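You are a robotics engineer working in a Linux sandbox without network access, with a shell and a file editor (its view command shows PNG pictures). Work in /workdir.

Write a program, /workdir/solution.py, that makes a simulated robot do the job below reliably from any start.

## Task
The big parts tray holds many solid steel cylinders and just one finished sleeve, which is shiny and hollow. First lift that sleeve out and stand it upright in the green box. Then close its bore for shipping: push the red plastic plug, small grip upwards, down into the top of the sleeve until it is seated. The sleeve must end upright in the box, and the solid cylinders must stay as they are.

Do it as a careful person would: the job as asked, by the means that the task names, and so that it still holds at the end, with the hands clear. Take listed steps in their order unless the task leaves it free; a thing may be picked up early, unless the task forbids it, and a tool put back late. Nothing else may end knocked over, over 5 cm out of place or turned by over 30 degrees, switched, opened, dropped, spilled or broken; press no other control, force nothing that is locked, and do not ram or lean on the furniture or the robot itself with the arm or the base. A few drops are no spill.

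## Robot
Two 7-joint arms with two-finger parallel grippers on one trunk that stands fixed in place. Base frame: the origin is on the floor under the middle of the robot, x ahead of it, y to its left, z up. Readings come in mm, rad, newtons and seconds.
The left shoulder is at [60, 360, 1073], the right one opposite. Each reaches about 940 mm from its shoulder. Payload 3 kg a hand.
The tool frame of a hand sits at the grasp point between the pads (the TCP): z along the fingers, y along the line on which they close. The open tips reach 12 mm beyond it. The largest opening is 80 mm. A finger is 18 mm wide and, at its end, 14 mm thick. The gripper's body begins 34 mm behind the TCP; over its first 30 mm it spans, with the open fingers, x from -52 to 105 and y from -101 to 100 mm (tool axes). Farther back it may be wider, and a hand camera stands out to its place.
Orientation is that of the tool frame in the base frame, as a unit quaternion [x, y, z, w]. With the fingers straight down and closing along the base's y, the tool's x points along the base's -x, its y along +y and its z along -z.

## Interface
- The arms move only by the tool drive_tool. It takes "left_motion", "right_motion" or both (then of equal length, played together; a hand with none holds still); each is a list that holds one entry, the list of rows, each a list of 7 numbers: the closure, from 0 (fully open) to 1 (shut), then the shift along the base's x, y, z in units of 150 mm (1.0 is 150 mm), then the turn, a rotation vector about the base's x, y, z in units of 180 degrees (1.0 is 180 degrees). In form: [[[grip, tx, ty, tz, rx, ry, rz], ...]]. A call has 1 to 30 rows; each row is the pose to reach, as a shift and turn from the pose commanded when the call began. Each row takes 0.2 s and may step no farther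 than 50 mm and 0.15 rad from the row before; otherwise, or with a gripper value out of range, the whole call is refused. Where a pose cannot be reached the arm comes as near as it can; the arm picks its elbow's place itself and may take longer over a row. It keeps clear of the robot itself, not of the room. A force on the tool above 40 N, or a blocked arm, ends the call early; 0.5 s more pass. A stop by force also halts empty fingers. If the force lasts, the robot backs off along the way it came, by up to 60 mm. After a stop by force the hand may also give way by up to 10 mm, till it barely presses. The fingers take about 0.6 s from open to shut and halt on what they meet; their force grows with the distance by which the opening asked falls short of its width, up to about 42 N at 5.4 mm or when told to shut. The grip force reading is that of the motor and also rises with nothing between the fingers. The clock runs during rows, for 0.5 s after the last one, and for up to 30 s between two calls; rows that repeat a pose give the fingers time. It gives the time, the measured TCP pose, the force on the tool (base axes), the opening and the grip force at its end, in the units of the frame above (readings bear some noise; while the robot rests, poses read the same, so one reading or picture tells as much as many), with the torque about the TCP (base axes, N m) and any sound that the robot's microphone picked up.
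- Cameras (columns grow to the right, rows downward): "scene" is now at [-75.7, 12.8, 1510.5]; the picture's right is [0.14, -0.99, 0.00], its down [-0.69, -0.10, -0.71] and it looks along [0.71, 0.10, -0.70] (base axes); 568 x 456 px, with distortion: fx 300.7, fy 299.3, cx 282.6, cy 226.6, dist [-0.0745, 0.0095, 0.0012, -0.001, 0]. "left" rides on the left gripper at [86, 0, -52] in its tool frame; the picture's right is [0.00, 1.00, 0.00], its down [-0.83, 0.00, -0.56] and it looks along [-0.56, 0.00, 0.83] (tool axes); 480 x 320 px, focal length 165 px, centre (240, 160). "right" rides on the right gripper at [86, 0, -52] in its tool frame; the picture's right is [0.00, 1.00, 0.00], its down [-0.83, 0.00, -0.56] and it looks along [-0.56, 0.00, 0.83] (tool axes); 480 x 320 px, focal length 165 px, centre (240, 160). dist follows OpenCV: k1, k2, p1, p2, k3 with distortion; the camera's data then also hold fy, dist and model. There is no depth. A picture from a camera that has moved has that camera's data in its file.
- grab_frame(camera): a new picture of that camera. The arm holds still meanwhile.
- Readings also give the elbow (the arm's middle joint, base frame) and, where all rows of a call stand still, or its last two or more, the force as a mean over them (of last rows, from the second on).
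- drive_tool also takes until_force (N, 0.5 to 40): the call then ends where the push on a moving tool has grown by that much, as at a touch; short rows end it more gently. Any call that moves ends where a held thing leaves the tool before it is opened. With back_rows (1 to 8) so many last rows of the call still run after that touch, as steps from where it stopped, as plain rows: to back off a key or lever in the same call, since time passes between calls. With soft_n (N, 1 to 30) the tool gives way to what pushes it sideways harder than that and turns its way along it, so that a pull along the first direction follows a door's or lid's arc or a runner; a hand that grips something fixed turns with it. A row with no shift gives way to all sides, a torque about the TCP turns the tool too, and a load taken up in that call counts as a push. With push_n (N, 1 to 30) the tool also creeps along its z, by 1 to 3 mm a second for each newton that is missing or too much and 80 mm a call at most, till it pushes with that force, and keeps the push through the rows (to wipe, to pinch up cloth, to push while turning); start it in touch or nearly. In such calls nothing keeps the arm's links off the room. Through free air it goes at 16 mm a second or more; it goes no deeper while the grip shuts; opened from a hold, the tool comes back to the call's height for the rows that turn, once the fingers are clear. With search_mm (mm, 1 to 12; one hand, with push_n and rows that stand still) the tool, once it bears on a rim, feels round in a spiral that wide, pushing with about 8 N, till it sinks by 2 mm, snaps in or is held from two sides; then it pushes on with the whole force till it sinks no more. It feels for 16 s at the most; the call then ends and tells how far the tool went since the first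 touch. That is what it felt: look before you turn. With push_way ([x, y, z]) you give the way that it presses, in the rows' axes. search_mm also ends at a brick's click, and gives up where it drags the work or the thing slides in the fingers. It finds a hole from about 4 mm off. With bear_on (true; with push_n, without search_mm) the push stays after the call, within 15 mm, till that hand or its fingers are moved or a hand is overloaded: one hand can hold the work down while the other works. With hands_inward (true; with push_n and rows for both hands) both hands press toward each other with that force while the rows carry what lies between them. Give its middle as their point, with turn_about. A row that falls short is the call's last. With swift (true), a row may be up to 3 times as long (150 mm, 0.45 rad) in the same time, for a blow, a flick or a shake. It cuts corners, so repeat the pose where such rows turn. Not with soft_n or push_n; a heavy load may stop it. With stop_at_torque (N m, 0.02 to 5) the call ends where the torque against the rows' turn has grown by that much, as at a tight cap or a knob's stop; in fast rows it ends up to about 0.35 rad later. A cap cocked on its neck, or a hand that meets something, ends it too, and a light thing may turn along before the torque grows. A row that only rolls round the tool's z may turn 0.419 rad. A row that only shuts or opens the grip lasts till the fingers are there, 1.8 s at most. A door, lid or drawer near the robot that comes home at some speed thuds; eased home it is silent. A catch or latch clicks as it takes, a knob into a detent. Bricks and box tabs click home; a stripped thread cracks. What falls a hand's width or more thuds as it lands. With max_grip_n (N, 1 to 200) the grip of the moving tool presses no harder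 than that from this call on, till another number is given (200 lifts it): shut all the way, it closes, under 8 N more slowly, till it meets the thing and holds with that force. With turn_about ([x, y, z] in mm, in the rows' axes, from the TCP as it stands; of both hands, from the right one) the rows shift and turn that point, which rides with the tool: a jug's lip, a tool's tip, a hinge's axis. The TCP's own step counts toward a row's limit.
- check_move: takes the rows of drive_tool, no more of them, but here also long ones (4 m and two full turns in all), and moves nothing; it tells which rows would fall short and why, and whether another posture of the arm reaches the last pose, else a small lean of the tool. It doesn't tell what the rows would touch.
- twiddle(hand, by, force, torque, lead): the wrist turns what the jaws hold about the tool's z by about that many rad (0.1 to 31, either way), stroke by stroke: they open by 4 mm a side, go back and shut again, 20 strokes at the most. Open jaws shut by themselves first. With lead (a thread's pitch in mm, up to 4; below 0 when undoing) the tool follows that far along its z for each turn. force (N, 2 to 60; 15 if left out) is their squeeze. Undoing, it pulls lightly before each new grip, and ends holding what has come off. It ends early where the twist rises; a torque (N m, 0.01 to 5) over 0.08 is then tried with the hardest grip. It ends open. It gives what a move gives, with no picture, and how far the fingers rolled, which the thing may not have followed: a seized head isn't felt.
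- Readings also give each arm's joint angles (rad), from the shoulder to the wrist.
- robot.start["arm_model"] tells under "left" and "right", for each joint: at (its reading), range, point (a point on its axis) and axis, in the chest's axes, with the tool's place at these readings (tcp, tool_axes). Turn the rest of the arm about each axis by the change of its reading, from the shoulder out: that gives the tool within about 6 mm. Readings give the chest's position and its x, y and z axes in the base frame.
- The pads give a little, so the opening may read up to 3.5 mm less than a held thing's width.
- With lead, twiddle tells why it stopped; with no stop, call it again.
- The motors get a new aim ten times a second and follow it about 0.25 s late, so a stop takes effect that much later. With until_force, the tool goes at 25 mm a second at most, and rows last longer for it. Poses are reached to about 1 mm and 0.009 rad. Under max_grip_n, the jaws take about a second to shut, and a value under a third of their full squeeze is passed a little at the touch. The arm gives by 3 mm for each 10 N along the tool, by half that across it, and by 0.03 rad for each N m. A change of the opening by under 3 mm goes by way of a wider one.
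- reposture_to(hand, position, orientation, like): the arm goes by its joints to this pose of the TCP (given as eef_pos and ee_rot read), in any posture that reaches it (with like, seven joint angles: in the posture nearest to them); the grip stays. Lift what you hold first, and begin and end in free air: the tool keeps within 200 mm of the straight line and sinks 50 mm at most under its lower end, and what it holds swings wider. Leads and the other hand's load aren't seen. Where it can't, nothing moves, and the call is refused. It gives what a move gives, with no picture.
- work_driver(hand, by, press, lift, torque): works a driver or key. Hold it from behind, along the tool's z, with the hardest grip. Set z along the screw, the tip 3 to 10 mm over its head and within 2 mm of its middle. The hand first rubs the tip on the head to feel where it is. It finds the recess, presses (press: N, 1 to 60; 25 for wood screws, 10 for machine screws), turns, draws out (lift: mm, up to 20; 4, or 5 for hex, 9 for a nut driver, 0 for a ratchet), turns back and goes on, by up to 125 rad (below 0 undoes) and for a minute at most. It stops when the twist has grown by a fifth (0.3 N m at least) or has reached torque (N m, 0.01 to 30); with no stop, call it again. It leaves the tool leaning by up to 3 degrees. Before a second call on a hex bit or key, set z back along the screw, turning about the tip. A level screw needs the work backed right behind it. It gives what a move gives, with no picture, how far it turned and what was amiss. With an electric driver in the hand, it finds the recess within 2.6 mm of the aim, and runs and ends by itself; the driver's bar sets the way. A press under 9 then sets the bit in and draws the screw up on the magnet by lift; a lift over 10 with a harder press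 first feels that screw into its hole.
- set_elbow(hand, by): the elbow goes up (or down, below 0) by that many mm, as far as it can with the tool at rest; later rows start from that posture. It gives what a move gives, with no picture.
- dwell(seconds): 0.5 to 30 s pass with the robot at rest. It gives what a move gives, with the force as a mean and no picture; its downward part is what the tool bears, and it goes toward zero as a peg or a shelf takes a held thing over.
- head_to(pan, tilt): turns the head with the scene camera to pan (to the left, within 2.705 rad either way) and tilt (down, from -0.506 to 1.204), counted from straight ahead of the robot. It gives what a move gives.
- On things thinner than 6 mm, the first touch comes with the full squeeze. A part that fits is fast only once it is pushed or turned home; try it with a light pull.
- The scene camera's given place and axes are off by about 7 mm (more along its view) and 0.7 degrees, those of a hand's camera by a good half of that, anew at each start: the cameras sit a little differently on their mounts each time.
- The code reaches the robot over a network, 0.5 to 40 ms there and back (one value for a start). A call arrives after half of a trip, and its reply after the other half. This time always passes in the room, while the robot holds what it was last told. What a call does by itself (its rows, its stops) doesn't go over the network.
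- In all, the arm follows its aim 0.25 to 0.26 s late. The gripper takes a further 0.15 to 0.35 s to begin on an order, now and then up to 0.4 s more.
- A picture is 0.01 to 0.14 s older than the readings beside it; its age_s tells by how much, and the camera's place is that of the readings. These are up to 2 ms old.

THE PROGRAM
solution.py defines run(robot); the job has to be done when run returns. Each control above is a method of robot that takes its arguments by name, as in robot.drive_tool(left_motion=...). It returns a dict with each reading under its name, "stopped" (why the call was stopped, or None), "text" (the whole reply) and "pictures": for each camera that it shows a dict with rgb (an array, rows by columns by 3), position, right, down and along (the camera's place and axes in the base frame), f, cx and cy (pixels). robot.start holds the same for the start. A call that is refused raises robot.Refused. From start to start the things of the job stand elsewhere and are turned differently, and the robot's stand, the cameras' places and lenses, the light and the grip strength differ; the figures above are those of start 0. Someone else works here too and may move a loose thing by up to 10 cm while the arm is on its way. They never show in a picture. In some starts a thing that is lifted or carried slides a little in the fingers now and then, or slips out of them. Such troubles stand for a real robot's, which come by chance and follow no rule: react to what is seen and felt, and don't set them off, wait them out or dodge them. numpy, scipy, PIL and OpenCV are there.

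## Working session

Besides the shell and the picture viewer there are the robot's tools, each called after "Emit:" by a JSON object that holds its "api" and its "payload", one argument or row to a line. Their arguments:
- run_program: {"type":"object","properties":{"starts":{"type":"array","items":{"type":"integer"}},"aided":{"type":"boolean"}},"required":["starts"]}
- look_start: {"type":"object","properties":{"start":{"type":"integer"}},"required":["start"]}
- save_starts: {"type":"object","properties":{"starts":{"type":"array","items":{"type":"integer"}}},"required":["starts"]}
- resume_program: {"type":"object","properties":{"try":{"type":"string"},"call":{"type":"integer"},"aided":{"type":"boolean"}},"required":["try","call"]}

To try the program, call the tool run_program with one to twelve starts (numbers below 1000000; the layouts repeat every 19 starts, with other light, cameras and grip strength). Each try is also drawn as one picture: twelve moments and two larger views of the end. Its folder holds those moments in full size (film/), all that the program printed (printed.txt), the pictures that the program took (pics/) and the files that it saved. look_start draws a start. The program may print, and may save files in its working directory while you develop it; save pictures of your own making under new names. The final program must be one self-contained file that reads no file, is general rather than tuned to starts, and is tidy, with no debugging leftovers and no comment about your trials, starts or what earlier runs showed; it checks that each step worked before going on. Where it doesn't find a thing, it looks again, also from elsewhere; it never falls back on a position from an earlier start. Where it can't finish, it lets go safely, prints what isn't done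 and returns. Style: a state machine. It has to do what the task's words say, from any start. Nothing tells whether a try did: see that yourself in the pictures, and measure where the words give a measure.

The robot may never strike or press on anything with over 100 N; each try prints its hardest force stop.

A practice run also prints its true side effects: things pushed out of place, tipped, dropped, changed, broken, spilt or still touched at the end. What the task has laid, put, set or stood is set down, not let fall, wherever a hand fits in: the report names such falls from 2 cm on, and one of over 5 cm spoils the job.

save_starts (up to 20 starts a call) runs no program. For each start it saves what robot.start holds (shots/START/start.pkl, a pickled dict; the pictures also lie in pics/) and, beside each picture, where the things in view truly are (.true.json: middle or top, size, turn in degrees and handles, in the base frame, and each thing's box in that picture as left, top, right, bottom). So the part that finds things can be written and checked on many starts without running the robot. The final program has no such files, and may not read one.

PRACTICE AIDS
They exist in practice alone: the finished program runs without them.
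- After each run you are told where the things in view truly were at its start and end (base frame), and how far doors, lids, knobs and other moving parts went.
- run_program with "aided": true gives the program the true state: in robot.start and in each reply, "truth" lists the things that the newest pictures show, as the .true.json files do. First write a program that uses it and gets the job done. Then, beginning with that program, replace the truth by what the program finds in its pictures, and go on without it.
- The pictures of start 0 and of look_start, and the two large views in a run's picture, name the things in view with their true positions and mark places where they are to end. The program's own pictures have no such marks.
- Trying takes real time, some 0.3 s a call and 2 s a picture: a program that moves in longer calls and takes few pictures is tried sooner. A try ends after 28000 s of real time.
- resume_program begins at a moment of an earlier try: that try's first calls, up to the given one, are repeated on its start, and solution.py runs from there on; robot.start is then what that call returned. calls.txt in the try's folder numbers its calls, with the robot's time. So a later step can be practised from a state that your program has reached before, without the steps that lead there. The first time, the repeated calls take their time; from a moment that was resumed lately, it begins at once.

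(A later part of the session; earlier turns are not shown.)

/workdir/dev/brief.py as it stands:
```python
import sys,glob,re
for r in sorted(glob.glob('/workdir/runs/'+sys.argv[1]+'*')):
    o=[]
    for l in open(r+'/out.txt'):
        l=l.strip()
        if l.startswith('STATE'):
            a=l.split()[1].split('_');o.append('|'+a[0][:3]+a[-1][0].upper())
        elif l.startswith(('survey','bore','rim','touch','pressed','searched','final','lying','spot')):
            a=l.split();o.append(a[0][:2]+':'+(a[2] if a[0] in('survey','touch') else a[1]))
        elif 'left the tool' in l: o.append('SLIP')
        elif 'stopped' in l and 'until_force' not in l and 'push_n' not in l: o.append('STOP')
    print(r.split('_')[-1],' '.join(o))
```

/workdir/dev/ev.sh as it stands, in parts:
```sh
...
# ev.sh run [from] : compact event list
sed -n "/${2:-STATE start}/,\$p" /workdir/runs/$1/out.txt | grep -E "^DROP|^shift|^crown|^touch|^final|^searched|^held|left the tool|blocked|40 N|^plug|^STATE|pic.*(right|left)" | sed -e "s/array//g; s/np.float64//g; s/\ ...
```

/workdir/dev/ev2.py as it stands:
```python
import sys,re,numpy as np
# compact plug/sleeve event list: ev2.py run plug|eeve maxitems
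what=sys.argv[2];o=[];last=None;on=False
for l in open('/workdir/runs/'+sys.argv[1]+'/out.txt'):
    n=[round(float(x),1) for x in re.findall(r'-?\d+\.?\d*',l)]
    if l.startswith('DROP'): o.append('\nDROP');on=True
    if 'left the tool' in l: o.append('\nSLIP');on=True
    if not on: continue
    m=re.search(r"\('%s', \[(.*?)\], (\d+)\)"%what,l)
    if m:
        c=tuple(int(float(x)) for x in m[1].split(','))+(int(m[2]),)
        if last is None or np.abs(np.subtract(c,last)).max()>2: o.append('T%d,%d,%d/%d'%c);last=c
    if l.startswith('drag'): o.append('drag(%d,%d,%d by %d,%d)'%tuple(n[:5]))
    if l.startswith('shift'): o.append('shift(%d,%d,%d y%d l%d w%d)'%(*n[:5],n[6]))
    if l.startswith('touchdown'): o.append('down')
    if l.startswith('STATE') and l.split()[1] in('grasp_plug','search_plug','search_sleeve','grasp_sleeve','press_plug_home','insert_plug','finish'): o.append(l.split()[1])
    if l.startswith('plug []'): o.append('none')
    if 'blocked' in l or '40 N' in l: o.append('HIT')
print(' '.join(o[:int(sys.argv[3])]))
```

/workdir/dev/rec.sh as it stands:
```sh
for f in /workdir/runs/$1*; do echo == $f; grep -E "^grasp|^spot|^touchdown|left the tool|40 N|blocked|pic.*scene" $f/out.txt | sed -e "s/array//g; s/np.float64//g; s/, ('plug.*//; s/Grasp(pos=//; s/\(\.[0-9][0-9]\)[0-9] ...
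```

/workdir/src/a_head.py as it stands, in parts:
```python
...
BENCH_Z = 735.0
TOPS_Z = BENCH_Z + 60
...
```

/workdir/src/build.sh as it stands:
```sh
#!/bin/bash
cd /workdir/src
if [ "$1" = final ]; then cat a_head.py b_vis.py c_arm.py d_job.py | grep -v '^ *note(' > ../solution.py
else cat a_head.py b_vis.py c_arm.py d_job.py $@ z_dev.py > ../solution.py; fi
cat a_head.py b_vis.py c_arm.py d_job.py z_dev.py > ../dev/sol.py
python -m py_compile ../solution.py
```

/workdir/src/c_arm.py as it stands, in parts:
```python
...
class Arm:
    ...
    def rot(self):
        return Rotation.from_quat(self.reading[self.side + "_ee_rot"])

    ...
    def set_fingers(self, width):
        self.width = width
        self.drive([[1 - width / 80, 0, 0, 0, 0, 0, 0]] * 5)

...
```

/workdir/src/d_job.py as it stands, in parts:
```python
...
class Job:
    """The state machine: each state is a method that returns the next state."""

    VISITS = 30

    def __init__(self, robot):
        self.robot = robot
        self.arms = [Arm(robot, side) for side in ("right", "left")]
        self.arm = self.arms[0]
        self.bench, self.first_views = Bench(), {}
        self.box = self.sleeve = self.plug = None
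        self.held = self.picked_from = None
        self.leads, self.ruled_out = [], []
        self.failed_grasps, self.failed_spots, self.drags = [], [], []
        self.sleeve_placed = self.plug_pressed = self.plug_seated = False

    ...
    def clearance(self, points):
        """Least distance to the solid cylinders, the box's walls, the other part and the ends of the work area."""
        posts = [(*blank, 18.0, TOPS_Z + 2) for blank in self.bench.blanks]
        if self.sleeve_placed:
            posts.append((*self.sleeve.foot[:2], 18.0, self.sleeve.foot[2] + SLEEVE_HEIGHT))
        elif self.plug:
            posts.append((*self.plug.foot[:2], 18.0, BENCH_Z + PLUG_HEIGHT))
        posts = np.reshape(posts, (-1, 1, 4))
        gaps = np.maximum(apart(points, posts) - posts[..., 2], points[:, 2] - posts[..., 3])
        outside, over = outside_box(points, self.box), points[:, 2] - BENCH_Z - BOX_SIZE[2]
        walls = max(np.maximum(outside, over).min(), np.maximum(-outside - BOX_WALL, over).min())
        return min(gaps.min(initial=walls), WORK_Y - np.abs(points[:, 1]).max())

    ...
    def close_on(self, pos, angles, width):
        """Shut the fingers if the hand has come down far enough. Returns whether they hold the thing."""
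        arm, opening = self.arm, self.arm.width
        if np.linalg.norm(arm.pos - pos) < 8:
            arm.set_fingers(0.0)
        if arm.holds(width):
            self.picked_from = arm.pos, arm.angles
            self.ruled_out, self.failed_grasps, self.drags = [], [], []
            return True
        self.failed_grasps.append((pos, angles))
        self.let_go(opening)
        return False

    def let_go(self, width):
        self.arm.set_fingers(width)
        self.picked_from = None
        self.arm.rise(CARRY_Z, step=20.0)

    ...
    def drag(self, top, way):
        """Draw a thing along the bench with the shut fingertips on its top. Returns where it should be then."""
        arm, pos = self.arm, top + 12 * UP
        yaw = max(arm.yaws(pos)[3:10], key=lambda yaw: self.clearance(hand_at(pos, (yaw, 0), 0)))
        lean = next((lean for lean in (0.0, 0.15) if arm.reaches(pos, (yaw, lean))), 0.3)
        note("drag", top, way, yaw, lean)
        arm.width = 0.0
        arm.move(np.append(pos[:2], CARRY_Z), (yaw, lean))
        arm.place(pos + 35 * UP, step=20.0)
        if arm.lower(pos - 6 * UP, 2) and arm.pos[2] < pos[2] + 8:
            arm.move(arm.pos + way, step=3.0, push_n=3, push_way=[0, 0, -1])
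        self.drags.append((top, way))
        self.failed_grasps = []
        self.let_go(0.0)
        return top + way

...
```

Emit:
{"api": "run_program", "payload": {
  "starts": [100,101,102,103,104,105,106,107,108,109,110,111],
  "aided": true
}}

```text
start 100: the program ran to its end; ended at 342 s after 192 calls; force stops 0; side effects: none; picture: runs/028_start100/film.png
truly, at the start (base frame, mm): turned sleeve middle [797.0, -208.0, 769.0], turned 170.0 degrees; pass box top [449.0, 260.0, 739.0], turned 108.0 degrees; bore plug middle [596.0, 337.0, 753.0], turned -56.0 degrees; sleeve bore top [797.0, -208.0, 780.0], turned 86.0 degrees; parts box middle [449.0, 260.0, 762.0], turned 108.0 degrees; steel blank middle [717.0, 277.0, 765.0], turned -68.0 degrees; steel blank middle [717.0, -79.0, 765.0], turned 84.0 degrees; steel blank middle [717.0, 169.0, 765.0], turned 123.0 degrees; steel blank middle [716.0, 99.0, 765.0], turned 153.0 degrees; steel blank middle [716.0, -10.0, 765.0], turned -166.0 degrees; steel blank middle [825.0, -81.0, 765.0], turned 173.0 degrees; steel blank middle [824.0, 278.0, 765.0], turned -100.0 degrees; steel blank middle [824.0, 169.0, 765.0], turned -58.0 degrees
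truly, at the end (base frame, mm): turned sleeve middle [453.0, 260.0, 768.0], turned -65.0 degrees; pass box top [449.0, 260.0, 739.0], turned 108.0 degrees; bore plug middle [452.0, 260.0, 797.0], turned -58.0 degrees; sleeve bore top [453.0, 260.0, 779.0], turned -149.0 degrees; parts box middle [449.0, 260.0, 762.0], turned 108.0 degrees; parts scale tare button middle [699.0, 575.0, 754.0], slid to -0.0 (shut 0.0, open 2.0); steel blank middle [717.0, 277.0, 765.0], turned -68.0 degrees; parts scale middle [785.0, 630.0, 744.0], turned -90.0 degrees
truly, parts that move: parts scale tare button slides from 0 (shut) to 2 (open) mm: -0 at the start, -0 to -0 on the way, -0 at the end

start 101: the program ran to its end; ended at 117 s after 69 calls; force stops 0; side effects: none; picture: runs/028_start101/film.png
truly, at the start (base frame, mm): turned sleeve middle [742.0, -365.0, 769.0], turned -175.0 degrees; pass box top [497.0, 43.0, 739.0], turned 49.0 degrees; bore plug middle [669.0, 349.0, 753.0], turned -70.0 degrees; sleeve bore top [742.0, -365.0, 780.0], turned 101.0 degrees; parts box middle [497.0, 43.0, 762.0], turned 49.0 degrees; steel blank middle [767.0, 169.0, 765.0], turned 123.0 degrees; steel blank middle [766.0, 99.0, 765.0], turned 153.0 degrees; steel blank middle [767.0, 277.0, 765.0], turned -68.0 degrees; steel blank middle [766.0, -10.0, 765.0], turned -166.0 degrees; steel blank middle [874.0, 169.0, 765.0], turned -58.0 degrees; steel blank middle [875.0, 99.0, 765.0], turned -33.0 degrees; steel blank middle [767.0, -79.0, 765.0], turned 84.0 degrees; steel blank middle [874.0, 278.0, 765.0], turned -100.0 degrees; steel blank middle [875.0, -10.0, 765.0], turned 91.0 degrees; steel blank middle [940.0, 170.0, 765.0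], turned 119.0 degrees; steel blank middle [941.0, 99.0, 765.0], turned -144.0 degrees
truly, at the end (base frame, mm): turned sleeve middle [490.0, 38.0, 768.0], turned -176.0 degrees; pass box top [497.0, 43.0, 739.0], turned 49.0 degrees; bore plug middle [490.0, 39.0, 797.0], turned -63.0 degrees; sleeve bore top [490.0, 38.0, 779.0], turned 100.0 degrees; steel blank middle [767.0, 277.0, 765.0], turned -68.0 degrees
truly, parts that move: parts scale tare button slides from 0 (shut) to 2 (open) mm: -0 at the start, -0 to -0 on the way, -0 at the end

start 102: the program ran to its end; ended at 270 s after 170 calls; force stops 0; side effects: none; picture: runs/028_start102/film.png
truly, at the start (base frame, mm): turned sleeve middle [765.0, -348.0, 764.0], turned 174.0 degrees; pass box top [563.0, 143.0, 739.0], turned 159.0 degrees; bore plug middle [534.0, 273.0, 753.0], turned 31.0 degrees; sleeve bore top [765.0, -348.0, 775.0], turned 91.0 degrees; parts box middle [563.0, 143.0, 762.0], turned 159.0 degrees; steel blank middle [767.0, 227.0, 765.0], turned -68.0 degrees; steel blank middle [767.0, 119.0, 765.0], turned 123.0 degrees; steel blank middle [766.0, 48.0, 765.0], turned 153.0 degrees; steel blank middle [767.0, -129.0, 765.0], turned 84.0 degrees; steel blank middle [874.0, 227.0, 765.0], turned -100.0 degrees; steel blank middle [874.0, 118.0, 765.0], turned -58.0 degrees; steel blank middle [766.0, -61.0, 765.0], turned -166.0 degrees
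truly, at the end (base frame, mm): turned sleeve middle [567.0, 142.0, 768.0], turned 89.0 degrees; pass box top [563.0, 143.0, 739.0], turned 159.0 degrees; bore plug middle [566.0, 142.0, 797.0], turned 4.0 degrees; sleeve bore top [567.0, 142.0, 779.0], turned 6.0 degrees; parts box middle [563.0, 143.0, 762.0], turned 159.0 degrees
truly, parts that move: parts scale tare button slides from 0 (shut) to 2 (open) mm: -0 at the start, -0 to -0 on the way, -0 at the end

start 103: the program ran to its end; ended at 601 s after 343 calls; force stops 0; side effects: none; picture: runs/028_start103/film.png
truly, at the start (base frame, mm): turned sleeve middle [745.0, -207.0, 764.0], turned -3.0 degrees; pass box top [470.0, 255.0, 739.0], turned -121.0 degrees; bore plug middle [636.0, 245.0, 753.0], turned 143.0 degrees; sleeve bore top [745.0, -207.0, 775.0], turned -87.0 degrees; parts box middle [470.0, 255.0, 762.0], turned -121.0 degrees; steel blank middle [717.0, 219.0, 765.0], turned 123.0 degrees; steel blank middle [717.0, 327.0, 765.0], turned -68.0 degrees; steel blank middle [716.0, 149.0, 765.0], turned 153.0 degrees; steel blank middle [717.0, -29.0, 765.0], turned 84.0 degrees; steel blank middle [891.0, -317.0, 765.0], turned -89.0 degrees; steel blank middle [891.0, -209.0, 765.0], turned 130.0 degrees; steel blank middle [892.0, -387.0, 765.0], turned -33.0 degrees; steel blank middle [716.0, 40.0, 765.0], turned -166.0 degrees
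truly, at the end (base frame, mm): turned sleeve middle [471.0, 255.0, 768.0], turned -135.0 degrees; pass box top [469.0, 255.0, 739.0], turned -121.0 degrees; bore plug middle [471.0, 254.0, 797.0], turned 143.0 degrees; sleeve bore top [471.0, 255.0, 779.0], turned 141.0 degrees; parts box middle [469.0, 255.0, 762.0], turned -121.0 degrees; parts scale tare button middle [699.0, 625.0, 754.0], slid to -0.0 (shut 0.0, open 2.0); steel blank middle [717.0, 327.0, 765.0], turned -68.0 degrees; steel blank middle [717.0, 219.0, 765.0], turned 123.0 degrees
truly, parts that move: parts scale tare button slides from 0 (shut) to 2 (open) mm: -0 at the start, -0 to -0 on the way, -0 at the end

start 104: the program ran to its end; ended at 98 s after 63 calls; force stops 0; side effects: none; picture: runs/028_start104/film.png
truly, at the start (base frame, mm): turned sleeve middle [680.0, -146.0, 764.0], turned 131.0 degrees; pass box top [512.0, 91.0, 739.0], turned -123.0 degrees; bore plug middle [421.0, 215.0, 753.0], turned -164.0 degrees; sleeve bore top [680.0, -146.0, 775.0], turned 47.0 degrees; steel blank middle [667.0, -79.0, 765.0], turned 84.0 degrees; steel blank middle [666.0, -10.0, 765.0], turned -166.0 degrees; steel blank middle [775.0, -81.0, 765.0], turned 173.0 degrees; steel blank middle [842.0, -188.0, 765.0], turned 5.0 degrees; steel blank middle [841.0, -259.0, 765.0], turned 130.0 degrees; steel blank middle [775.0, -10.0, 765.0], turned 91.0 degrees; steel blank middle [841.0, -80.0, 765.0], turned -32.0 degrees; steel blank middle [667.0, 277.0, 765.0], turned -68.0 degrees; parts box middle [512.0, 91.0, 762.0], turned -123.0 degrees; steel blank middle [667.0, 169.0, 765.0], turned 123.0 degrees; steel blank middle [666.0, 99.0, 765.0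], turned 153.0 degrees; steel blank middle [841.0, -367.0, 765.0], turned -89.0 degrees
truly, at the end (base frame, mm): turned sleeve middle [514.0, 89.0, 768.0], turned 132.0 degrees; pass box top [512.0, 91.0, 739.0], turned -123.0 degrees; bore plug middle [513.0, 90.0, 797.0], turned -164.0 degrees; sleeve bore top [514.0, 89.0, 779.0], turned 48.0 degrees; steel blank middle [667.0, 277.0, 765.0], turned -68.0 degrees; parts scale middle [735.0, 630.0, 744.0], turned -90.0 degrees; steel blank middle [774.0, 278.0, 765.0], turned -100.0 degrees; steel blank middle [841.0, -367.0, 765.0], turned -89.0 degrees; steel blank middle [842.0, -437.0, 765.0], turned -33.0 degrees
truly, parts that move: parts scale tare button slides from 0 (shut) to 2 (open) mm: -0 at the start, -0 to -0 on the way, -0 at the end

start 105: the program ran to its end; ended at 100 s after 67 calls; force stops 0; side effects: none; picture: runs/028_start105/film.png
truly, at the start (base frame, mm): turned sleeve middle [744.0, -174.0, 764.0], turned 146.0 degrees; pass box top [380.0, 81.0, 739.0], turned -171.0 degrees; bore plug middle [538.0, 246.0, 753.0], turned 141.0 degrees; sleeve bore top [744.0, -174.0, 775.0], turned 62.0 degrees; steel blank middle [667.0, -79.0, 765.0], turned 84.0 degrees; steel blank middle [666.0, -11.0, 765.0], turned -166.0 degrees; steel blank middle [775.0, -81.0, 765.0], turned 173.0 degrees; parts box middle [380.0, 81.0, 762.0], turned -171.0 degrees; steel blank middle [667.0, 169.0, 765.0], turned 123.0 degrees; steel blank middle [842.0, -189.0, 765.0], turned 5.0 degrees; steel blank middle [775.0, -10.0, 765.0], turned 91.0 degrees; steel blank middle [841.0, -260.0, 765.0], turned 130.0 degrees; steel blank middle [666.0, 99.0, 765.0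], turned 153.0 degrees; steel blank middle [667.0, 277.0, 765.0], turned -68.0 degrees; steel blank middle [841.0, -80.0, 765.0], turned -32.0 degrees; steel blank middle [841.0, -367.0, 765.0], turned -89.0 degrees
truly, at the end (base frame, mm): turned sleeve middle [382.0, 81.0, 768.0], turned 148.0 degrees; pass box top [380.0, 81.0, 739.0], turned -171.0 degrees; bore plug middle [383.0, 82.0, 797.0], turned 140.0 degrees; sleeve bore top [382.0, 81.0, 779.0], turned 64.0 degrees; steel blank middle [667.0, 277.0, 765.0], turned -68.0 degrees; parts scale middle [735.0, 630.0, 744.0], turned -90.0 degrees; steel blank middle [774.0, 277.0, 765.0], turned -100.0 degrees
truly, parts that move: parts scale tare button slides from 0 (shut) to 2 (open) mm: -0 at the start, -0 to -0 on the way, -0 at the end

start 106: the program ran to its end; ended at 106 s after 63 calls; force stops 0; side effects: none; picture: runs/028_start106/film.png
truly, at the start (base frame, mm): turned sleeve middle [716.0, -435.0, 764.0], turned 165.0 degrees; pass box top [468.0, 218.0, 739.0], turned -73.0 degrees; bore plug middle [461.0, 57.0, 753.0], turned 58.0 degrees; sleeve bore top [716.0, -435.0, 775.0], turned 82.0 degrees; parts box middle [468.0, 218.0, 762.0], turned -73.0 degrees; steel blank middle [716.0, 99.0, 765.0], turned 153.0 degrees; steel blank middle [716.0, -10.0, 765.0], turned -166.0 degrees; steel blank middle [717.0, 169.0, 765.0], turned 123.0 degrees; steel blank middle [717.0, -79.0, 765.0], turned 84.0 degrees; steel blank middle [717.0, 277.0, 765.0], turned -68.0 degrees; steel blank middle [825.0, 99.0, 765.0], turned -33.0 degrees; steel blank middle [825.0, -10.0, 765.0], turned 91.0 degrees; steel blank middle [824.0, 169.0, 765.0], turned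 -58.0 degrees
truly, at the end (base frame, mm): turned sleeve middle [473.0, 219.0, 768.0], turned 164.0 degrees; pass box top [468.0, 218.0, 739.0], turned -73.0 degrees; bore plug middle [473.0, 219.0, 797.0], turned 61.0 degrees; sleeve bore top [473.0, 219.0, 779.0], turned 81.0 degrees; parts scale tare button middle [699.0, 575.0, 754.0], slid to -0.0 (shut 0.0, open 2.0); parts box middle [468.0, 218.0, 762.0], turned -73.0 degrees; steel blank middle [717.0, 277.0, 765.0], turned -68.0 degrees; parts scale middle [785.0, 630.0, 744.0], turned -90.0 degrees
truly, parts that move: parts scale tare button slides from 0 (shut) to 2 (open) mm: -0 at the start, -0 to -0 on the way, -0 at the end

start 107: the program ran to its end; ended at 99 s after 58 calls; force stops 0; side effects: none; picture: runs/028_start107/film.png
truly, at the start (base frame, mm): turned sleeve middle [784.0, -214.0, 769.0], turned -123.0 degrees; pass box top [613.0, 250.0, 739.0], turned 32.0 degrees; bore plug middle [435.0, 140.0, 753.0], turned -153.0 degrees; sleeve bore top [784.0, -214.0, 780.0], turned 153.0 degrees; parts box middle [613.0, 250.0, 762.0], turned 32.0 degrees; steel blank middle [767.0, 277.0, 765.0], turned -68.0 degrees; steel blank middle [767.0, 169.0, 765.0], turned 123.0 degrees; steel blank middle [766.0, 99.0, 765.0], turned 153.0 degrees
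truly, at the end (base frame, mm): turned sleeve middle [614.0, 250.0, 768.0], turned -162.0 degrees; pass box top [613.0, 250.0, 739.0], turned 32.0 degrees; bore plug middle [614.0, 250.0, 797.0], turned -153.0 degrees; sleeve bore top [614.0, 250.0, 779.0], turned 115.0 degrees; parts box middle [613.0, 250.0, 762.0], turned 32.0 degrees; parts scale tare button middle [749.0, 575.0, 754.0], slid to -0.0 (shut 0.0, open 2.0); steel blank middle [767.0, 277.0, 765.0], turned -68.0 degrees
truly, parts that move: parts scale tare button slides from 0 (shut) to 2 (open) mm: -0 at the start, -0 to -0 on the way, -0 at the end

start 108: the program ran to its end; ended at 95 s after 56 calls; force stops 0; side effects: none; picture: runs/028_start108/film.png
truly, at the start (base frame, mm): turned sleeve middle [685.0, -341.0, 764.0], turned -54.0 degrees; pass box top [452.0, 84.0, 739.0], turned -102.0 degrees; bore plug middle [526.0, 267.0, 753.0], turned 62.0 degrees; sleeve bore top [685.0, -341.0, 775.0], turned -137.0 degrees; steel blank middle [667.0, 169.0, 765.0], turned 123.0 degrees; steel blank middle [666.0, 99.0, 765.0], turned 153.0 degrees; steel blank middle [774.0, 168.0, 765.0], turned -58.0 degrees; steel blank middle [775.0, 99.0, 765.0], turned -33.0 degrees; steel blank middle [667.0, 277.0, 765.0], turned -68.0 degrees; steel blank middle [666.0, -11.0, 765.0], turned -166.0 degrees; steel blank middle [774.0, 277.0, 765.0], turned -100.0 degrees; steel blank middle [840.0, 169.0, 765.0], turned 119.0 degrees; steel blank middle [841.0, 99.0, 765.0], turned -144.0 degrees; steel blank middle [775.0, -10.0, 765.0], turned 91.0 degrees; steel blank middle [840.0, 276.0, 765.0], turned 49.0 degrees; steel blank middle [667.0, -79.0, 765.0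], turned 84.0 degrees
truly, at the end (base frame, mm): turned sleeve middle [456.0, 83.0, 768.0], turned -54.0 degrees; pass box top [452.0, 84.0, 739.0], turned -102.0 degrees; bore plug middle [456.0, 84.0, 797.0], turned 63.0 degrees; sleeve bore top [456.0, 83.0, 779.0], turned -137.0 degrees; steel blank middle [667.0, 277.0, 765.0], turned -68.0 degrees; parts scale middle [735.0, 630.0, 744.0], turned -90.0 degrees; steel blank middle [774.0, 277.0, 765.0], turned -100.0 degrees; steel blank middle [841.0, -367.0, 765.0], turned -89.0 degrees; steel blank middle [841.0, -438.0, 765.0], turned -33.0 degrees
truly, parts that move: parts scale tare button slides from 0 (shut) to 2 (open) mm: -0 at the start, -0 to -0 on the way, -0 at the end

start 109: the program ran to its end; ended at 111 s after 58 calls; force stops 0; side effects: none; picture: runs/028_start109/film.png
truly, at the start (base frame, mm): turned sleeve middle [691.0, -422.0, 769.0], turned 86.0 degrees; pass box top [565.0, 56.0, 739.0], turned -97.0 degrees; bore plug middle [416.0, 134.0, 753.0], turned 82.0 degrees; sleeve bore top [691.0, -422.0, 780.0], turned 3.0 degrees; parts box middle [565.0, 56.0, 762.0], turned -97.0 degrees; steel blank middle [716.0, 49.0, 765.0], turned 153.0 degrees; steel blank middle [717.0, 119.0, 765.0], turned 123.0 degrees; steel blank middle [716.0, -60.0, 765.0], turned -166.0 degrees; steel blank middle [717.0, 227.0, 765.0], turned -68.0 degrees; steel blank middle [717.0, -129.0, 765.0], turned 84.0 degrees; steel blank middle [825.0, 49.0, 765.0], turned -33.0 degrees; steel blank middle [824.0, 119.0, 765.0], turned -58.0 degrees
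truly, at the end (base frame, mm): turned sleeve middle [565.0, 59.0, 768.0], turned 89.0 degrees; pass box top [565.0, 56.0, 739.0], turned -97.0 degrees; bore plug middle [565.0, 59.0, 797.0], turned 86.0 degrees; sleeve bore top [565.0, 59.0, 779.0], turned 5.0 degrees; parts scale tare button middle [699.0, 525.0, 754.0], slid to -0.0 (shut 0.0, open 2.0); parts scale middle [785.0, 580.0, 744.0], turned -90.0 degrees; steel blank middle [717.0, 227.0, 765.0], turned -68.0 degrees; steel blank middle [717.0, -129.0, 765.0], turned 84.0 degrees
truly, parts that move: parts scale tare button slides from 0 (shut) to 2 (open) mm: -0 at the start, -0 to -0 on the way, -0 at the end

start 110: the program ran to its end; ended at 91 s after 56 calls; force stops 0; side effects: none; picture: runs/028_start110/film.png
truly, at the start (base frame, mm): turned sleeve middle [749.0, -262.0, 764.0], turned -66.0 degrees; pass box top [485.0, 95.0, 739.0], turned 95.0 degrees; bore plug middle [493.0, 267.0, 753.0], turned -71.0 degrees; sleeve bore top [749.0, -262.0, 775.0], turned -150.0 degrees; parts box middle [485.0, 95.0, 762.0], turned 95.0 degrees; steel blank middle [717.0, 169.0, 765.0], turned 123.0 degrees; steel blank middle [717.0, 277.0, 765.0], turned -68.0 degrees; steel blank middle [716.0, 99.0, 765.0], turned 153.0 degrees; steel blank middle [716.0, -10.0, 765.0], turned -166.0 degrees; steel blank middle [824.0, 169.0, 765.0], turned -58.0 degrees; steel blank middle [717.0, -79.0, 765.0], turned 84.0 degrees; steel blank middle [824.0, 278.0, 765.0], turned -100.0 degrees
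truly, at the end (base frame, mm): turned sleeve middle [489.0, 95.0, 768.0], turned -66.0 degrees; pass box top [485.0, 95.0, 739.0], turned 95.0 degrees; bore plug middle [489.0, 95.0, 797.0], turned -71.0 degrees; sleeve bore top [489.0, 95.0, 779.0], turned -149.0 degrees; steel blank middle [717.0, 277.0, 765.0], turned -68.0 degrees; parts scale middle [785.0, 630.0, 744.0], turned -90.0 degrees
truly, parts that move: parts scale tare button slides from 0 (shut) to 2 (open) mm: -0 at the start, -0 to -0 on the way, -0 at the end

start 111: the program ran to its end; ended at 547 s after 315 calls; force stops 0; side effects: none; picture: runs/028_start111/film.png
truly, at the start (base frame, mm): turned sleeve middle [773.0, -209.0, 769.0], turned -141.0 degrees; pass box top [458.0, 23.0, 739.0], turned 59.0 degrees; bore plug middle [478.0, 421.0, 753.0], turned -108.0 degrees; sleeve bore top [773.0, -209.0, 780.0], turned 136.0 degrees; parts box middle [458.0, 23.0, 762.0], turned 59.0 degrees; steel blank middle [717.0, 169.0, 765.0], turned 123.0 degrees; steel blank middle [717.0, 277.0, 765.0], turned -68.0 degrees; steel blank middle [716.0, 99.0, 765.0], turned 153.0 degrees; steel blank middle [716.0, -10.0, 765.0], turned -166.0 degrees; steel blank middle [717.0, -79.0, 765.0], turned 84.0 degrees; steel blank middle [824.0, 169.0, 765.0], turned -58.0 degrees; steel blank middle [824.0, 278.0, 765.0], turned -100.0 degrees; steel blank middle [825.0, 99.0, 765.0], turned -33.0 degrees
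truly, at the end (base frame, mm): turned sleeve middle [461.0, 23.0, 768.0], turned -45.0 degrees; pass box top [458.0, 23.0, 739.0], turned 59.0 degrees; bore plug middle [461.0, 23.0, 797.0], turned -127.0 degrees; sleeve bore top [461.0, 23.0, 779.0], turned -129.0 degrees; steel blank middle [717.0, 277.0, 765.0], turned -68.0 degrees; parts scale middle [785.0, 630.0, 744.0], turned -90.0 degrees
truly, parts that move: parts scale tare button slides from 0 (shut) to 2 (open) mm: -0 at the start, -0 to -0 on the way, -0 at the end
```

```bash
cd /workdir; python dev/brief.py 028 | sed -e 's/su:[^ ]* //g; s/|staS |seaB //' | cut -c1-1800; for s in 100 102 103 111; do python dev/ev2.py 028_start$s eeve 90 | fold -w 220; done
```

```text
start100 |seaS |appS bo:7.55 ly:-2.26 |graS bo:9.50 SLIP |appS bo:-2.18 ly:15.59 bo:-2.97 ly:5.41 |shiS SLIP |appS bo:-2.15 ly:8.58 |shiS SLIP |appS bo:-4.01 ly:-4.02 bo:-4.39 ly:-0.81 |appS |seaS |appS bo:-4.19 ly:10.10 |shiS |appS bo:-2.28 ly:13.98 |shiS SLIP |appS bo:-2.11 ly:8.71 bo:-3.61 ly:7.03 |shiS SLIP |appS bo:-2.72 ly:4.88 bo:-0.66 ly:5.17 bo:-1.61 ly:7.18 |shiS to:True |appS bo:-2.34 ly:8.90 |shiS SLIP |appS bo:-2.35 ly:8.32 bo:-2.88 ly:8.97 |shiS to:True |appS bo:10.08 ly:-2.08 |graS bo:5.23 |carS |setD |cheS ri:0.69 |seaP |cheS ri:0.67 |appP |graP |carP ri:0.91 |insP to:17.14 |cheP fi:[452.45 |finF
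start101 |seaS |appS bo:9.38 ly:-7.16 |graS bo:5.57 |carS |setD |cheS ri:0.61 |seaP |cheS ri:0.60 |appP |graP |appP |graP |carP ri:0.86 |insP to:-0.18 se:16.80 STOP |cheP fi:[490.15 |finF
start102 |seaS |appS bo:6.00 ly:-4.93 |graS bo:7.26 |carS SLIP |appS bo:-1.62 ly:0.33 bo:-3.11 ly:-2.43 |appS |seaS |appS bo:-2.72 ly:8.12 bo:-5.33 ly:7.41 |shiS SLIP |appS bo:-3.90 ly:8.02 |shiS SLIP |appS bo:-3.60 ly:5.61 bo:-2.60 ly:5.76 |shiS SLIP |appS bo:-2.15 ly:7.05 |shiS SLIP |appS bo:-2.08 ly:8.59 bo:-2.28 ly:7.85 |shiS to:True |appS bo:9.27 ly:-6.00 |graS bo:9.08 |appS bo:2.62 ly:-2.39 |graS bo:6.34 |carS |setD |cheS ri:0.52 |seaP |cheS ri:0.71 |appP |graP |carP ri:0.59 |insP to:16.91 |cheP fi:[566.69 |finF
start103 |seaS |appS bo:6.85 ly:-4.69 |graS bo:8.35 |carS SLIP |appS bo:5.03 ly:4.27 bo:4.09 ly:-1.91 |graS bo:6.15 SLIP |appS bo:-3.35 ly:9.22 bo:-2.39 ly:9.47 |shiS to:True |appS bo:-3.42 ly:2.20 bo:-2.66 ly:3.57 |shiS SLIP |appS bo:-2.72 ly:5.15 |shiS to:True |appS bo:5.77 ly:-1.67 |graS bo:6.49 |carS SLIP |appS bo:-1.50 ly:5.51 bo:-3.76 ly:6.31 |shiS |appS bo:-3.41 ly:4.20 bo:-2.36 ly:3.66 |shiS SLIP |appS bo:-3.07 ly:8.76 bo:-1.52 ly:7.12 |shiS to:True |appS bo:5.34 ly:-5.55 |graS bo:7.36 SLIP |appS bo:3.41 ly:-5.08 |graS bo:7.95 SLIP |appS bo:-3.79 ly:12.99 bo:-3.03 ly:6.77 |shiS SLIP to:True |appS bo:-1.90 ly:9.44 bo:-3.27 ly:4.91 |shiS SLIP to:True |appS bo:-3.25 ly:10.89 bo:-3.57 ly:3.24 |shiS |appS bo:-3.53 ly:7.27 bo:-5.10 ly:6.05 |shiS to:True |appS bo:-3.19 ly:3.20 |shiS SLIP |appS bo:-2.01 ly:2.34 bo:-5.23 ly:0.60 |shiS to:True |appS bo:6.23 ly:-2.66 |graS bo:6.61 SLIP |appS bo:-4.92 ly:7.80 bo:-1.88 ly:7.05 |shiS |appS bo:0.26 ly:8.74 |shiS to:True |appS bo:6.68 ly:-3.56 |graS bo:7.28 SLIP |appS bo:6.32 ly:-3.34 |graS bo:7.49 |carS |setD |cheS ri:0.64 |seaP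 |cheS ri:0.62 |appP |graP |carP ri:-0.06 |aimP ri:0.63 |insP to:16.96 |cheP fi:[470.04 |finF
start104 |seaS |appS bo:5.98 ly:-0.66 |graS bo:-4.51 |appS bo:4.36 ly:-0.58 bo:11.26 ly:-2.64 |graS bo:5.67 |carS |setD |cheS ri:0.52 |seaP |cheS ri:0.60 |appP |graP |carP ri:0.60 |insP to:-0.15 se:18.04 STOP |cheP fi:[512.92 |finF
start105 |seaS |appS bo:4.66 ly:-3.60 |graS bo:-9.00 |appS bo:10.49 ly:-1.21 bo:14.60 ly:-4.68 |graS bo:6.67 |carS |carS |setD |cheS ri:0.55 |seaP |cheS ri:0.50 |appP |graP |carP ri:-0.04 |aimP ri:0.51 |insP to:14.98 |cheP fi:[381.87 |finF
start106 |seaS |appS bo:9.26 ly:-5.85 |graS bo:6.37 SLIP |appS bo:9.72 ly:-3.36 |graS bo:5.63 |carS |setD |cheS ri:0.67 |seaP |cheS ri:0.74 |appP |graP |carP ri:0.88 |insP to:16.88 |cheP fi:[473.44 |finF
start107 |seaS |appS bo:9.38 ly:-5.20 |graS bo:9.68 |carS |setD |cheS ri:0.74 |seaP |cheS ri:0.70 |appP |graP |carP ri:-0.22 |aimP ri:0.67 |insP to:17.71 |cheP fi:[613.48 |finF
start108 |seaS |appS bo:5.36 ly:-1.03 |graS bo:8.88 |carS |setD |cheS ri:0.52 |seaP |cheS ri:0.60 |appP |graP |carP ri:0.81 |insP to:-1.34 se:17.16 STOP |cheP fi:[455.8 |finF
start109 |seaS |appS bo:11.92 ly:-6.54 |graS bo:8.75 |carS |setD |cheS ri:0.54 |seaP |cheS ri:0.71 |appP |graP |carP ri:-0.05 |aimP ri:0.71 |insP to:0.65 se:19.95 |cheP fi:[565.45 |finF
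start110 |seaS |appS bo:6.80 ly:-3.94 |graS bo:8.77 |carS |setD |cheS ri:0.59 |seaP |cheS ri:0.66 |appP |graP |carP ri:0.67 |insP to:16.57 |cheP fi:[488.65 |finF
start111 |seaS |appS bo:9.28 ly:-5.67 |graS bo:7.09 |carS SLIP |appS bo:1.14 ly:8.96 bo:-3.82 ly:2.13 |shiS SLIP |appS bo:-4.79 ly:12.55 bo:-4.33 ly:2.40 |shiS |appS bo:-2.08 ly:4.72 bo:-3.06 ly:8.16 |shiS |appS bo:-4.64 ly:3.85 |shiS |appS bo:-4.35 ly:12.48 |shiS |appS bo:-4.16 ly:4.28 |shiS |appS bo:-3.89 ly:12.07 |shiS |appS bo:-4.48 ly:3.77 |shiS |appS bo:-4.14 ly:11.67 |shiS |appS bo:-3.57 ly:3.66 bo:-4.86 ly:2.53 |shiS |appS bo:-1.42 ly:3.42 bo:-3.13 ly:9.60 |shiS |appS bo:-3.96 ly:3.25 bo:-4.22 ly:2.98 |shiS |appS bo:-2.64 ly:7.19 |shiS |appS bo:-4.54 ly:6.50 bo:-4.67 ly:2.04 |shiS |appS bo:-2.05 ly:3.70 bo:-2.57 ly:7.15 |shiS |appS bo:-3.84 ly:3.39 bo:-4.65 ly:4.47 |shiS |appS bo:-2.91 ly:8.26 |shiS |appS bo:-4.97 ly:6.54 |shiS |appS bo:-3.38 ly:11.55 |shiS to:True |appS bo:-4.41 ly:-2.43 bo:-2.69 ly:-3.22 |appS |seaS |appS bo:-4.42 ly:0.98 |shiS to:True |appS bo:2.12 ly:-4.99 |graS bo:6.72 |carS |setD |cheS ri:0.57 |seaP |cheS ri:0.60 |appP |graP |carP ri:0.68 |insP to:17.06 |cheP fi:[460.86 |finF

SLIP T796,-163,752/90 shift(796,-175,758 y92 l-20 w34) 
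SLIP T795,-170,752/90 shift(796,-181,758 y96 l-20 w34) 
SLIP T725,-183,754/96 search_sleeve shift(724,-191,757 y84 l-41 w34) T717,-190,755/96 shift(715,-181,763 y84 l-30 w34) 
SLIP T747,-259,755/84 shift(750,-245,750 y-100 l10 w34) 
SLIP T799,-124,752/90 shift(799,-138,756 y87 l0 w34) down T746,-273,752/90 shift(732,-266,750 y-24 l10 w34) 
SLIP T758,-276,752/90 shift(742,-270,750 y-22 l10 w34) down T738,-276,764/0 grasp_sleeve T452,258,848/0 T452,260,768/0 search_plug grasp_plug insert_plug finish

SLIP T776,-378,752/90 search_sleeve shift(776,-392,750 y95 l10 w34) 
SLIP shift(777,-394,750 y94 l10 w34) 
SLIP T793,-379,752/90 shift(793,-395,750 y95 l10 w34) 
SLIP shift(790,-397,750 y90 l10 w34) 
SLIP T811,-383,752/90 shift(810,-399,750 y87 l10 w34) down T839,-397,764/0 grasp_sleeve grasp_sleeve T567,139,846/0 T567,142,768/0 search_plug grasp_plug insert_plug finish

SLIP T749,-93,764/0 grasp_sleeve 
SLIP T781,-62,752/90 shift(782,-65,765 y42 l0 w34) down T751,-268,752/90 shift(741,-256,750 y-52 l10 w34) 
SLIP T744,-294,752/90 shift(746,-308,750 y104 l10 w34) down T740,-296,764/0 grasp_sleeve 
SLIP T714,-213,754/85 shift(706,-199,750 y-60 l10 w34) shift(714,-214,750 y-57 l10 w34) 
SLIP T745,-249,752/90 shift(736,-262,750 y62 l10 w34) down T739,-275,764/0 grasp_sleeve 
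SLIP grasp_sleeve 
SLIP T756,-226,752/90 shift(759,-210,750 y-97 l10 w34) 
SLIP down T561,51,752/90 shift(568,35,752 y-67 l-41 w34) 
SLIP down T565,146,752/90 shift(569,131,752 y-70 l20 w34) shift(553,158,750 y-67 l-10 w34) down T557,113,752/90 shift(556,112,750 y-72 l10 w34) 
SLIP T581,116,752/90 shift(576,129,750 y-70 l10 w34) down T579,115,764/0 grasp_sleeve 
SLIP T580,70,752/90 shift(579,53,750 y79 l10 w34) shift(578,51,750 y74 l10 w34) down T580,96,764/0 grasp_sleeve 
SLIP T579,91,764/0 grasp_sleeve T470,257,847/0 T471,255,768/0 search_plug grasp_plug insert_plug finish

SLIP T751,-49,757/90 shift(755,-49,771 y180 l0 w58) 
SLIP T714,-175,752/90 shift(711,-159,750 y90 l10 w34) shift(711,-174,750 y95 l10 w34) shift(711,-189,750 y90 l10 w34) shift(712,-174,750 y-84 l-10 w34) shift(710,-189,750 y-92 l-10 w34) shift(713,-175,750 y95 l-10 w34) s
hift(711,-189,750 y90 l-10 w34) shift(710,-158,750 y-84 l-10 w34) shift(708,-158,750 y102 l10 w34) shift(711,-159,755 y95 l30 w34) shift(711,-177,755 y90 l30 w34) shift(714,-190,755 y97 l30 w34) shift(710,-159,753 y92 l-
10 w34) shift(710,-159,752 y-82 l-30 w34) shift(712,-175,752 y-90 l-30 w34) shift(714,-188,752 y-82 l-30 w34) shift(712,-188,752 y90 l-30 w34) shift(708,-174,758 y3 l30 w58) down T723,-289,752/90 search_sleeve shift(716,
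-274,750 y-64 l10 w34) down T761,-159,764/0 grasp_sleeve T464,21,848/0 T462,22,768/0 search_plug grasp_plug insert_plug finish
```

```bash
cd /workdir; grep -n "STATE shift_sleeve" runs/028_start111/out.txt | head -5; sed -n '/^shift \[711/,$p' runs/028_start111/out.txt | sed -e "s/array//g; s/np.float64//g; s/stopped in row.*//" | head -48 | cut -c1-170; ls runs/028_start111/pics | head -40
```

```text
47:STATE shift_sleeve
68:STATE shift_sleeve
85:STATE shift_sleeve
98:STATE shift_sleeve
110:STATE shift_sleeve
000_left.json
000_left.png
000_right.json
000_right.png
000_scene.json
000_scene.png
002_scene.json
002_scene.png
004_right.json
004_right.png
007_right.json
007_right.png
009_right.json
009_right.png
012_right.json
012_right.png
014_right.json
014_right.png
017_right.json
017_right.png
020_right.json
020_right.png
029_right.json
029_right.png
031_right.json
031_right.png
051_right.json
051_right.png
053_right.json
053_right.png
066_right.json
066_right.png
068_right.json
068_right.png
081_right.json
081_right.png
092_right.json
092_right.png
104_right.json
104_right.png
```

```bash
cd /workdir; sed -n '62,135p' runs/028_start111/out.txt | sed -e "s/array//g; s/np.float64//g; s/stopped in row.*/STOP/; s/, ('plug.*//" | cut -c1-170; python - <<'E'
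from PIL import Image
ims=[Image.open(f'/workdir/runs/028_start111/pics/{n}_right.png').resize((960,640),Image.LANCZOS) for n in ('066','081')]
o=Image.new('RGB',(960,1280));[o.paste(i,(0,640*k)) for k,i in enumerate(ims)];o.save('/tmp/a.png')
E
```

```text
bore -4.79 [ 841.21 -214.48]
lying 12.55 [ 712.46 -165.3   752.  ] 94.58
   70.0 r [757.3, -171.4, 880.5] [0.0, 0.0, -0.0] F [-0.4, -0.1, -0.1] op 56.10  
   pic 12 right [('eeve', [714.0, -175.0, 752.0], 90)
bore -4.33 [ 712.42 -164.13]
lying 2.40 [ 711.82 -176.35  752.  ] 90.00
STATE shift_sleeve
shift [ 711.82 -159.34  750.03] [90.   10.31] 54.00 34.00 to [ 741.07 -256.26  749.96] [128.57  10.31] 769.96
   74.5 r [712.5, -159.5, 859.1] [90.0, -10.0, -0.0] F [-0.8, 0.0, 0.4] op 54.00  
   75.8 r [710.2, -159.4, 810.9] [90.0, -10.0, -0.0] F [0.1, -1.1, 0.7] op 54.00  
   76.8 r [713.0, -159.7, 810.3] [90.0, -10.0, 0.0] F [0.1, -0.7, -0.1] op 54.00  
   80.9 r [712.2, -160.5, 762.5] [90.0, -11.0, 0.0] F [0.5, -0.4, 0.8] op 54.10 {'until_force': 4} STOP
   82.5 r [712.3, -160.6, 762.6] [90.0, -11.0, -0.0] F [0.2, 0.9, 0.7] op 54.30  
   84.2 r [713.0, -158.5, 859.9] [90.0, -10.0, 0.0] F [0.6, 0.2, -1.2] op 54.30  
STATE approach_sleeve
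   88.0 r [780.4, -180.2, 896.4] [0.0, 0.0, 0.0] F [-0.5, 0.9, -0.3] op 56.10  
   pic 13 right [('eeve', [714.0, -175.0, 752.0], 90)
bore -2.08 [ 717.81 -166.64]
lying 4.72 [ 712.16 -174.59  752.  ] 97.71
   89.3 r [782.8, -193.6, 895.4] [0.0, 0.0, -0.0] F [0.4, 0.0, 0.4] op 56.10  
   pic 14 right [('eeve', [714.0, -175.0, 752.0], 90)
bore -3.06 [ 717.95 -168.66]
lying 8.16 [ 711.67 -173.56  752.  ] 95.42
STATE shift_sleeve
shift [ 711.74 -174.34  750.03] [95.42 10.31] 54.00 34.00 to [ 747.06 -273.79  749.96] [154.35  10.31] 769.96
   94.0 r [713.4, -176.4, 858.8] [95.0, -10.0, -0.0] F [-0.1, -0.4, -0.2] op 54.40  
   95.3 r [710.1, -174.3, 810.0] [95.0, -10.0, 0.0] F [-0.4, -0.6, -0.6] op 54.40  
   96.3 r [711.7, -174.3, 810.2] [96.0, -10.0, -0.0] F [-0.6, -0.4, -0.3] op 54.40  
   100.5 r [712.3, -174.9, 762.6] [96.0, -11.0, -0.0] F [0.1, -0.1, 0.4] op 54.40 {'until_force': 4} STOP
   102.0 r [712.4, -174.9, 762.6] [96.0, -11.0, -0.0] F [-0.5, 0.2, 0.4] op 54.40  
   103.8 r [712.9, -175.5, 860.6] [95.0, -10.0, 0.0] F [-0.2, 0.8, -0.7] op 54.40  
STATE approach_sleeve
   107.7 r [756.9, -173.2, 878.3] [0.0, 0.0, 0.0] F [-0.5, -0.9, 0.5] op 56.20  
   pic 15 right [('eeve', [714.0, -175.0, 752.0], 90)
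bore -4.64 [ 712.18 -165.07]
lying 3.85 [ 711.44 -175.76  752.  ] 90.00
STATE shift_sleeve
shift [ 711.44 -188.98  750.03] [90.   10.31] 54.00 34.00 to [ 759.68 -279.85  749.96] [154.35  10.31] 769.96
   112.2 r [709.4, -188.8, 861.2] [90.0, -10.0, -0.0] F [-0.1, 0.0, 0.3] op 54.30  
   113.6 r [712.4, -189.6, 810.1] [90.0, -10.0, -0.0] F [-0.2, 0.2, -0.4] op 54.30  
   117.8 r [711.3, -187.8, 762.6] [90.0, -10.0, -0.0] F [0.0, 0.3, 1.2] op 54.30 {'until_force': 4} STOP
   119.4 r [712.2, -187.6, 763.0] [90.0, -10.0, -0.0] F [0.9, 0.8, -0.6] op 54.30  
   121.1 r [710.7, -188.2, 859.7] [90.0, -10.0, 0.0] F [-0.2, 0.5, 0.0] op 54.30  
STATE approach_sleeve
   124.9 r [781.8, -209.8, 894.4] [0.0, 0.0, -0.0] F [0.6, 0.1, -0.3] op 56.10  
   pic 16 right [('eeve', [714.0, -175.0, 752.0], 90)
bore -4.35 [ 720.76 -187.37]
lying 12.48 [ 712.6  -172.18  752.  ] 95.42
STATE shift_sleeve
shift [ 712.8  -174.31  750.03] [-84.58 -10.31] 54.00 34.00 to [ 747.11 -273.68  750.03] [-26.13 -10.31] 770.03
   129.2 r [714.2, -174.7, 860.8] [-85.0, 10.0, 0.0] F [0.2, 0.4, -0.9] op 54.00  
   130.5 r [713.7, -174.3, 808.2] [-85.0, 10.0, -0.0] F [0.3, 0.9, 0.1] op 54.00  
   131.5 r [712.7, -174.4, 810.3] [-85.0, 10.0, -0.0] F [-0.4, -0.7, 1.1] op 54.00  
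   135.7 r [710.5, -173.1, 762.5] [-85.0, 10.0, -0.0] F [0.5, 0.7, -0.2] op 54.00 {'until_force': 4} STOP
   137.3 r [710.6, -173.1, 762.6] [-85.0, 10.0, -0.0] F [0.0, 0.1, -0.2] op 54.00  
   139.0 r [711.6, -173.5, 861.4] [-85.0, 10.0, -0.0] F [0.2, -0.4, 0.0] op 54.00  
STATE approach_sleeve
   142.6 r [757.6, -174.6, 879.7] [-0.0, 0.0, 0.0] F [-0.1, -0.1, 0.9] op 56.30  
   pic 17 right [('eeve', [714.0, -175.0, 752.0], 90)
bore -4.16 [ 712.7  -167.07]
lying 4.28 [ 711.46 -175.62  752.  ] 87.71
STATE shift_sleeve
shift [ 710.92 -189.09  750.03] [-92.29 -10.31] 54.00 34.00 to [ 759.68 -279.84  750.03] [-26.13 -10.31] 770.03
   147.0 r [710.6, -188.3, 859.8] [-92.0, 10.0, 0.0] F [-0.4, 0.1, 0.1] op 54.20  
   148.4 r [710.3, -190.9, 810.1] [-92.0, 10.0, 0.0] F [-0.3, 0.9, 0.0] op 54.20  
   149.3 r [711.4, -188.7, 809.8] [-92.0, 10.0, 0.0] F [0.2, -1.0, -0.3] op 54.20  
   153.4 r [711.6, -187.7, 762.3] [-92.0, 10.0, -0.0] F [0.4, -0.1, -0.1] op 53.90 {'until_force': 4} STOP
   154.9 r [711.6, -187.7, 762.3] [-92.0, 10.0, -0.0] F [0.8, -1.0, 0.9] op 53.80  
   156.7 r [711.3, -187.9, 859.0] [-92.0, 11.0, -0.0] F [0.5, 0.0, 0.0] op 53.80  
STATE approach_sleeve
   160.4 r [781.5, -209.0, 896.7] [0.0, 0.0, 0.0] F [0.5, 0.7, 0.4] op 56.20  
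   pic 18 right [('eeve', [714.0, -175.0, 752.0], 90)
bore -3.89 [ 720.59 -187.04]
lying 12.07 [ 713.12 -172.28  752.  ] 95.42
```

View /tmp/a.png

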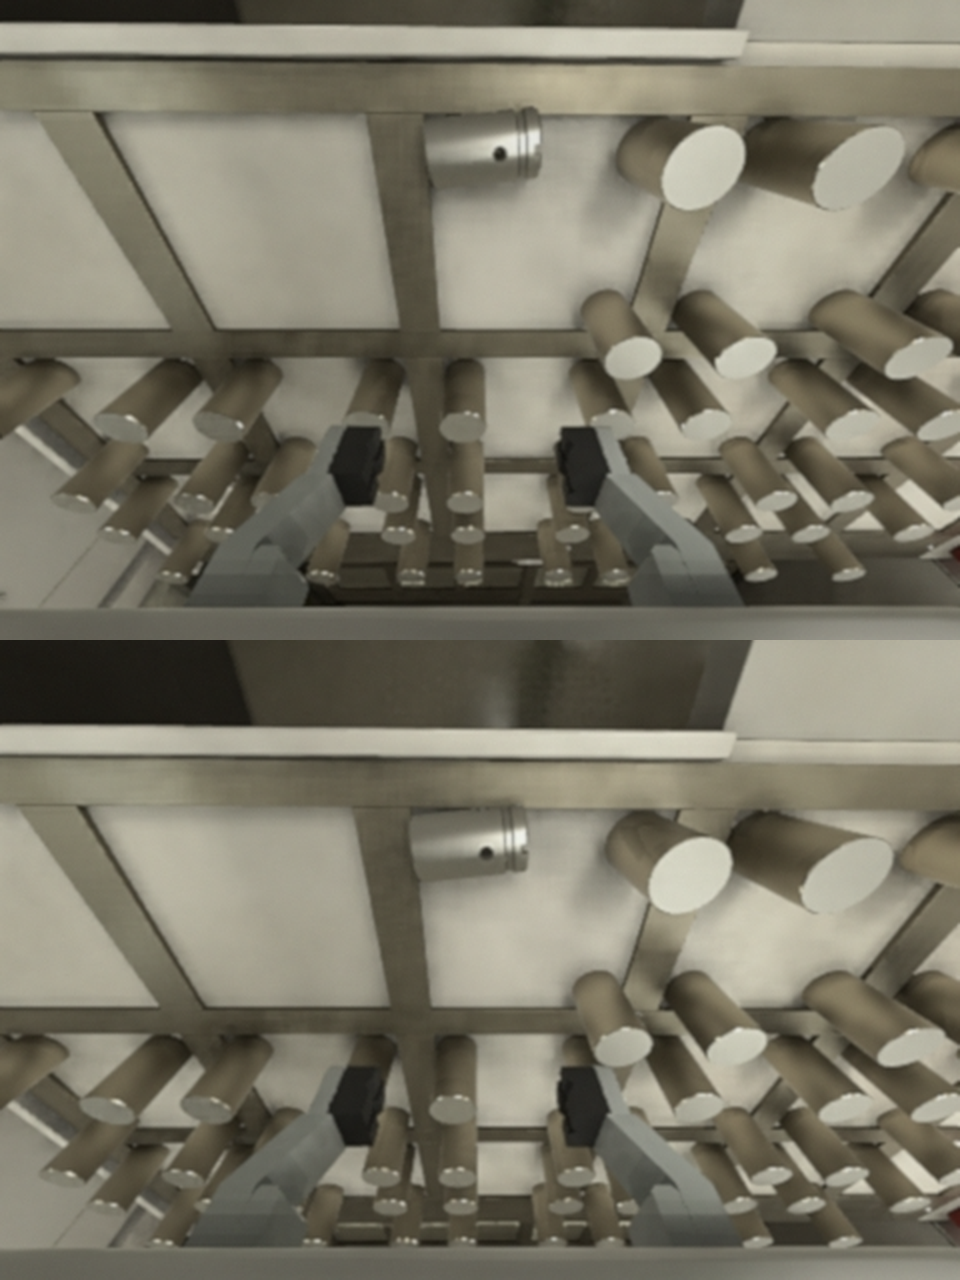

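```bash
cd /workdir; python - <<'E'
p='src/d_job.py';s=open(p).read()
s=s.replace('''        """Least distance to the solid cylinders, the box's walls, the other part and the ends of the work area."""
        posts = [(*blank, 18.0, TOPS_Z + 2) for blank in self.bench.blanks]
''','''        """Least distance to the solid cylinders, felt ledges, the box, the other part and the work area's ends."""
        posts = [(*blank, 18.0, TOPS_Z + 2) for blank in self.bench.blanks] + self.ledges
''')
s=s.replace('''        self.failed_grasps, self.failed_spots, self.drags = [], [], []''','''        self.failed_grasps, self.failed_spots, self.ledges, self.drags = [], [], [], []''')
s=s.replace('''        if np.linalg.norm(arm.pos - pos) < 8:
            arm.set_fingers(0.0)
''','''        tips = arm.pos + arm.rot.apply([[0, side * (opening / 2 + 7), 12] for side in (-1, 1)])
        if np.linalg.norm(arm.pos - pos) < 8:
            arm.set_fingers(0.0)
        elif tips[0, 2] < BENCH_Z + 22:
            self.ledges += [(x, y, 22.0, z - 1) for x, y, z in tips]
''')
s=s.replace('''            self.ruled_out, self.failed_grasps, self.drags = [], [], []''','''            self.ruled_out, self.failed_grasps, self.ledges, self.drags = [], [], [], []''')
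s=s.replace('''        self.failed_grasps = []
        self.let_go(0.0)''','''        self.failed_grasps, self.ledges = [], []
        self.let_go(0.0)''')
s=s.replace("VISITS = 30","VISITS = 50")
open(p,'w').write(s)
E
src/build.sh
```

```text
(no output)
```

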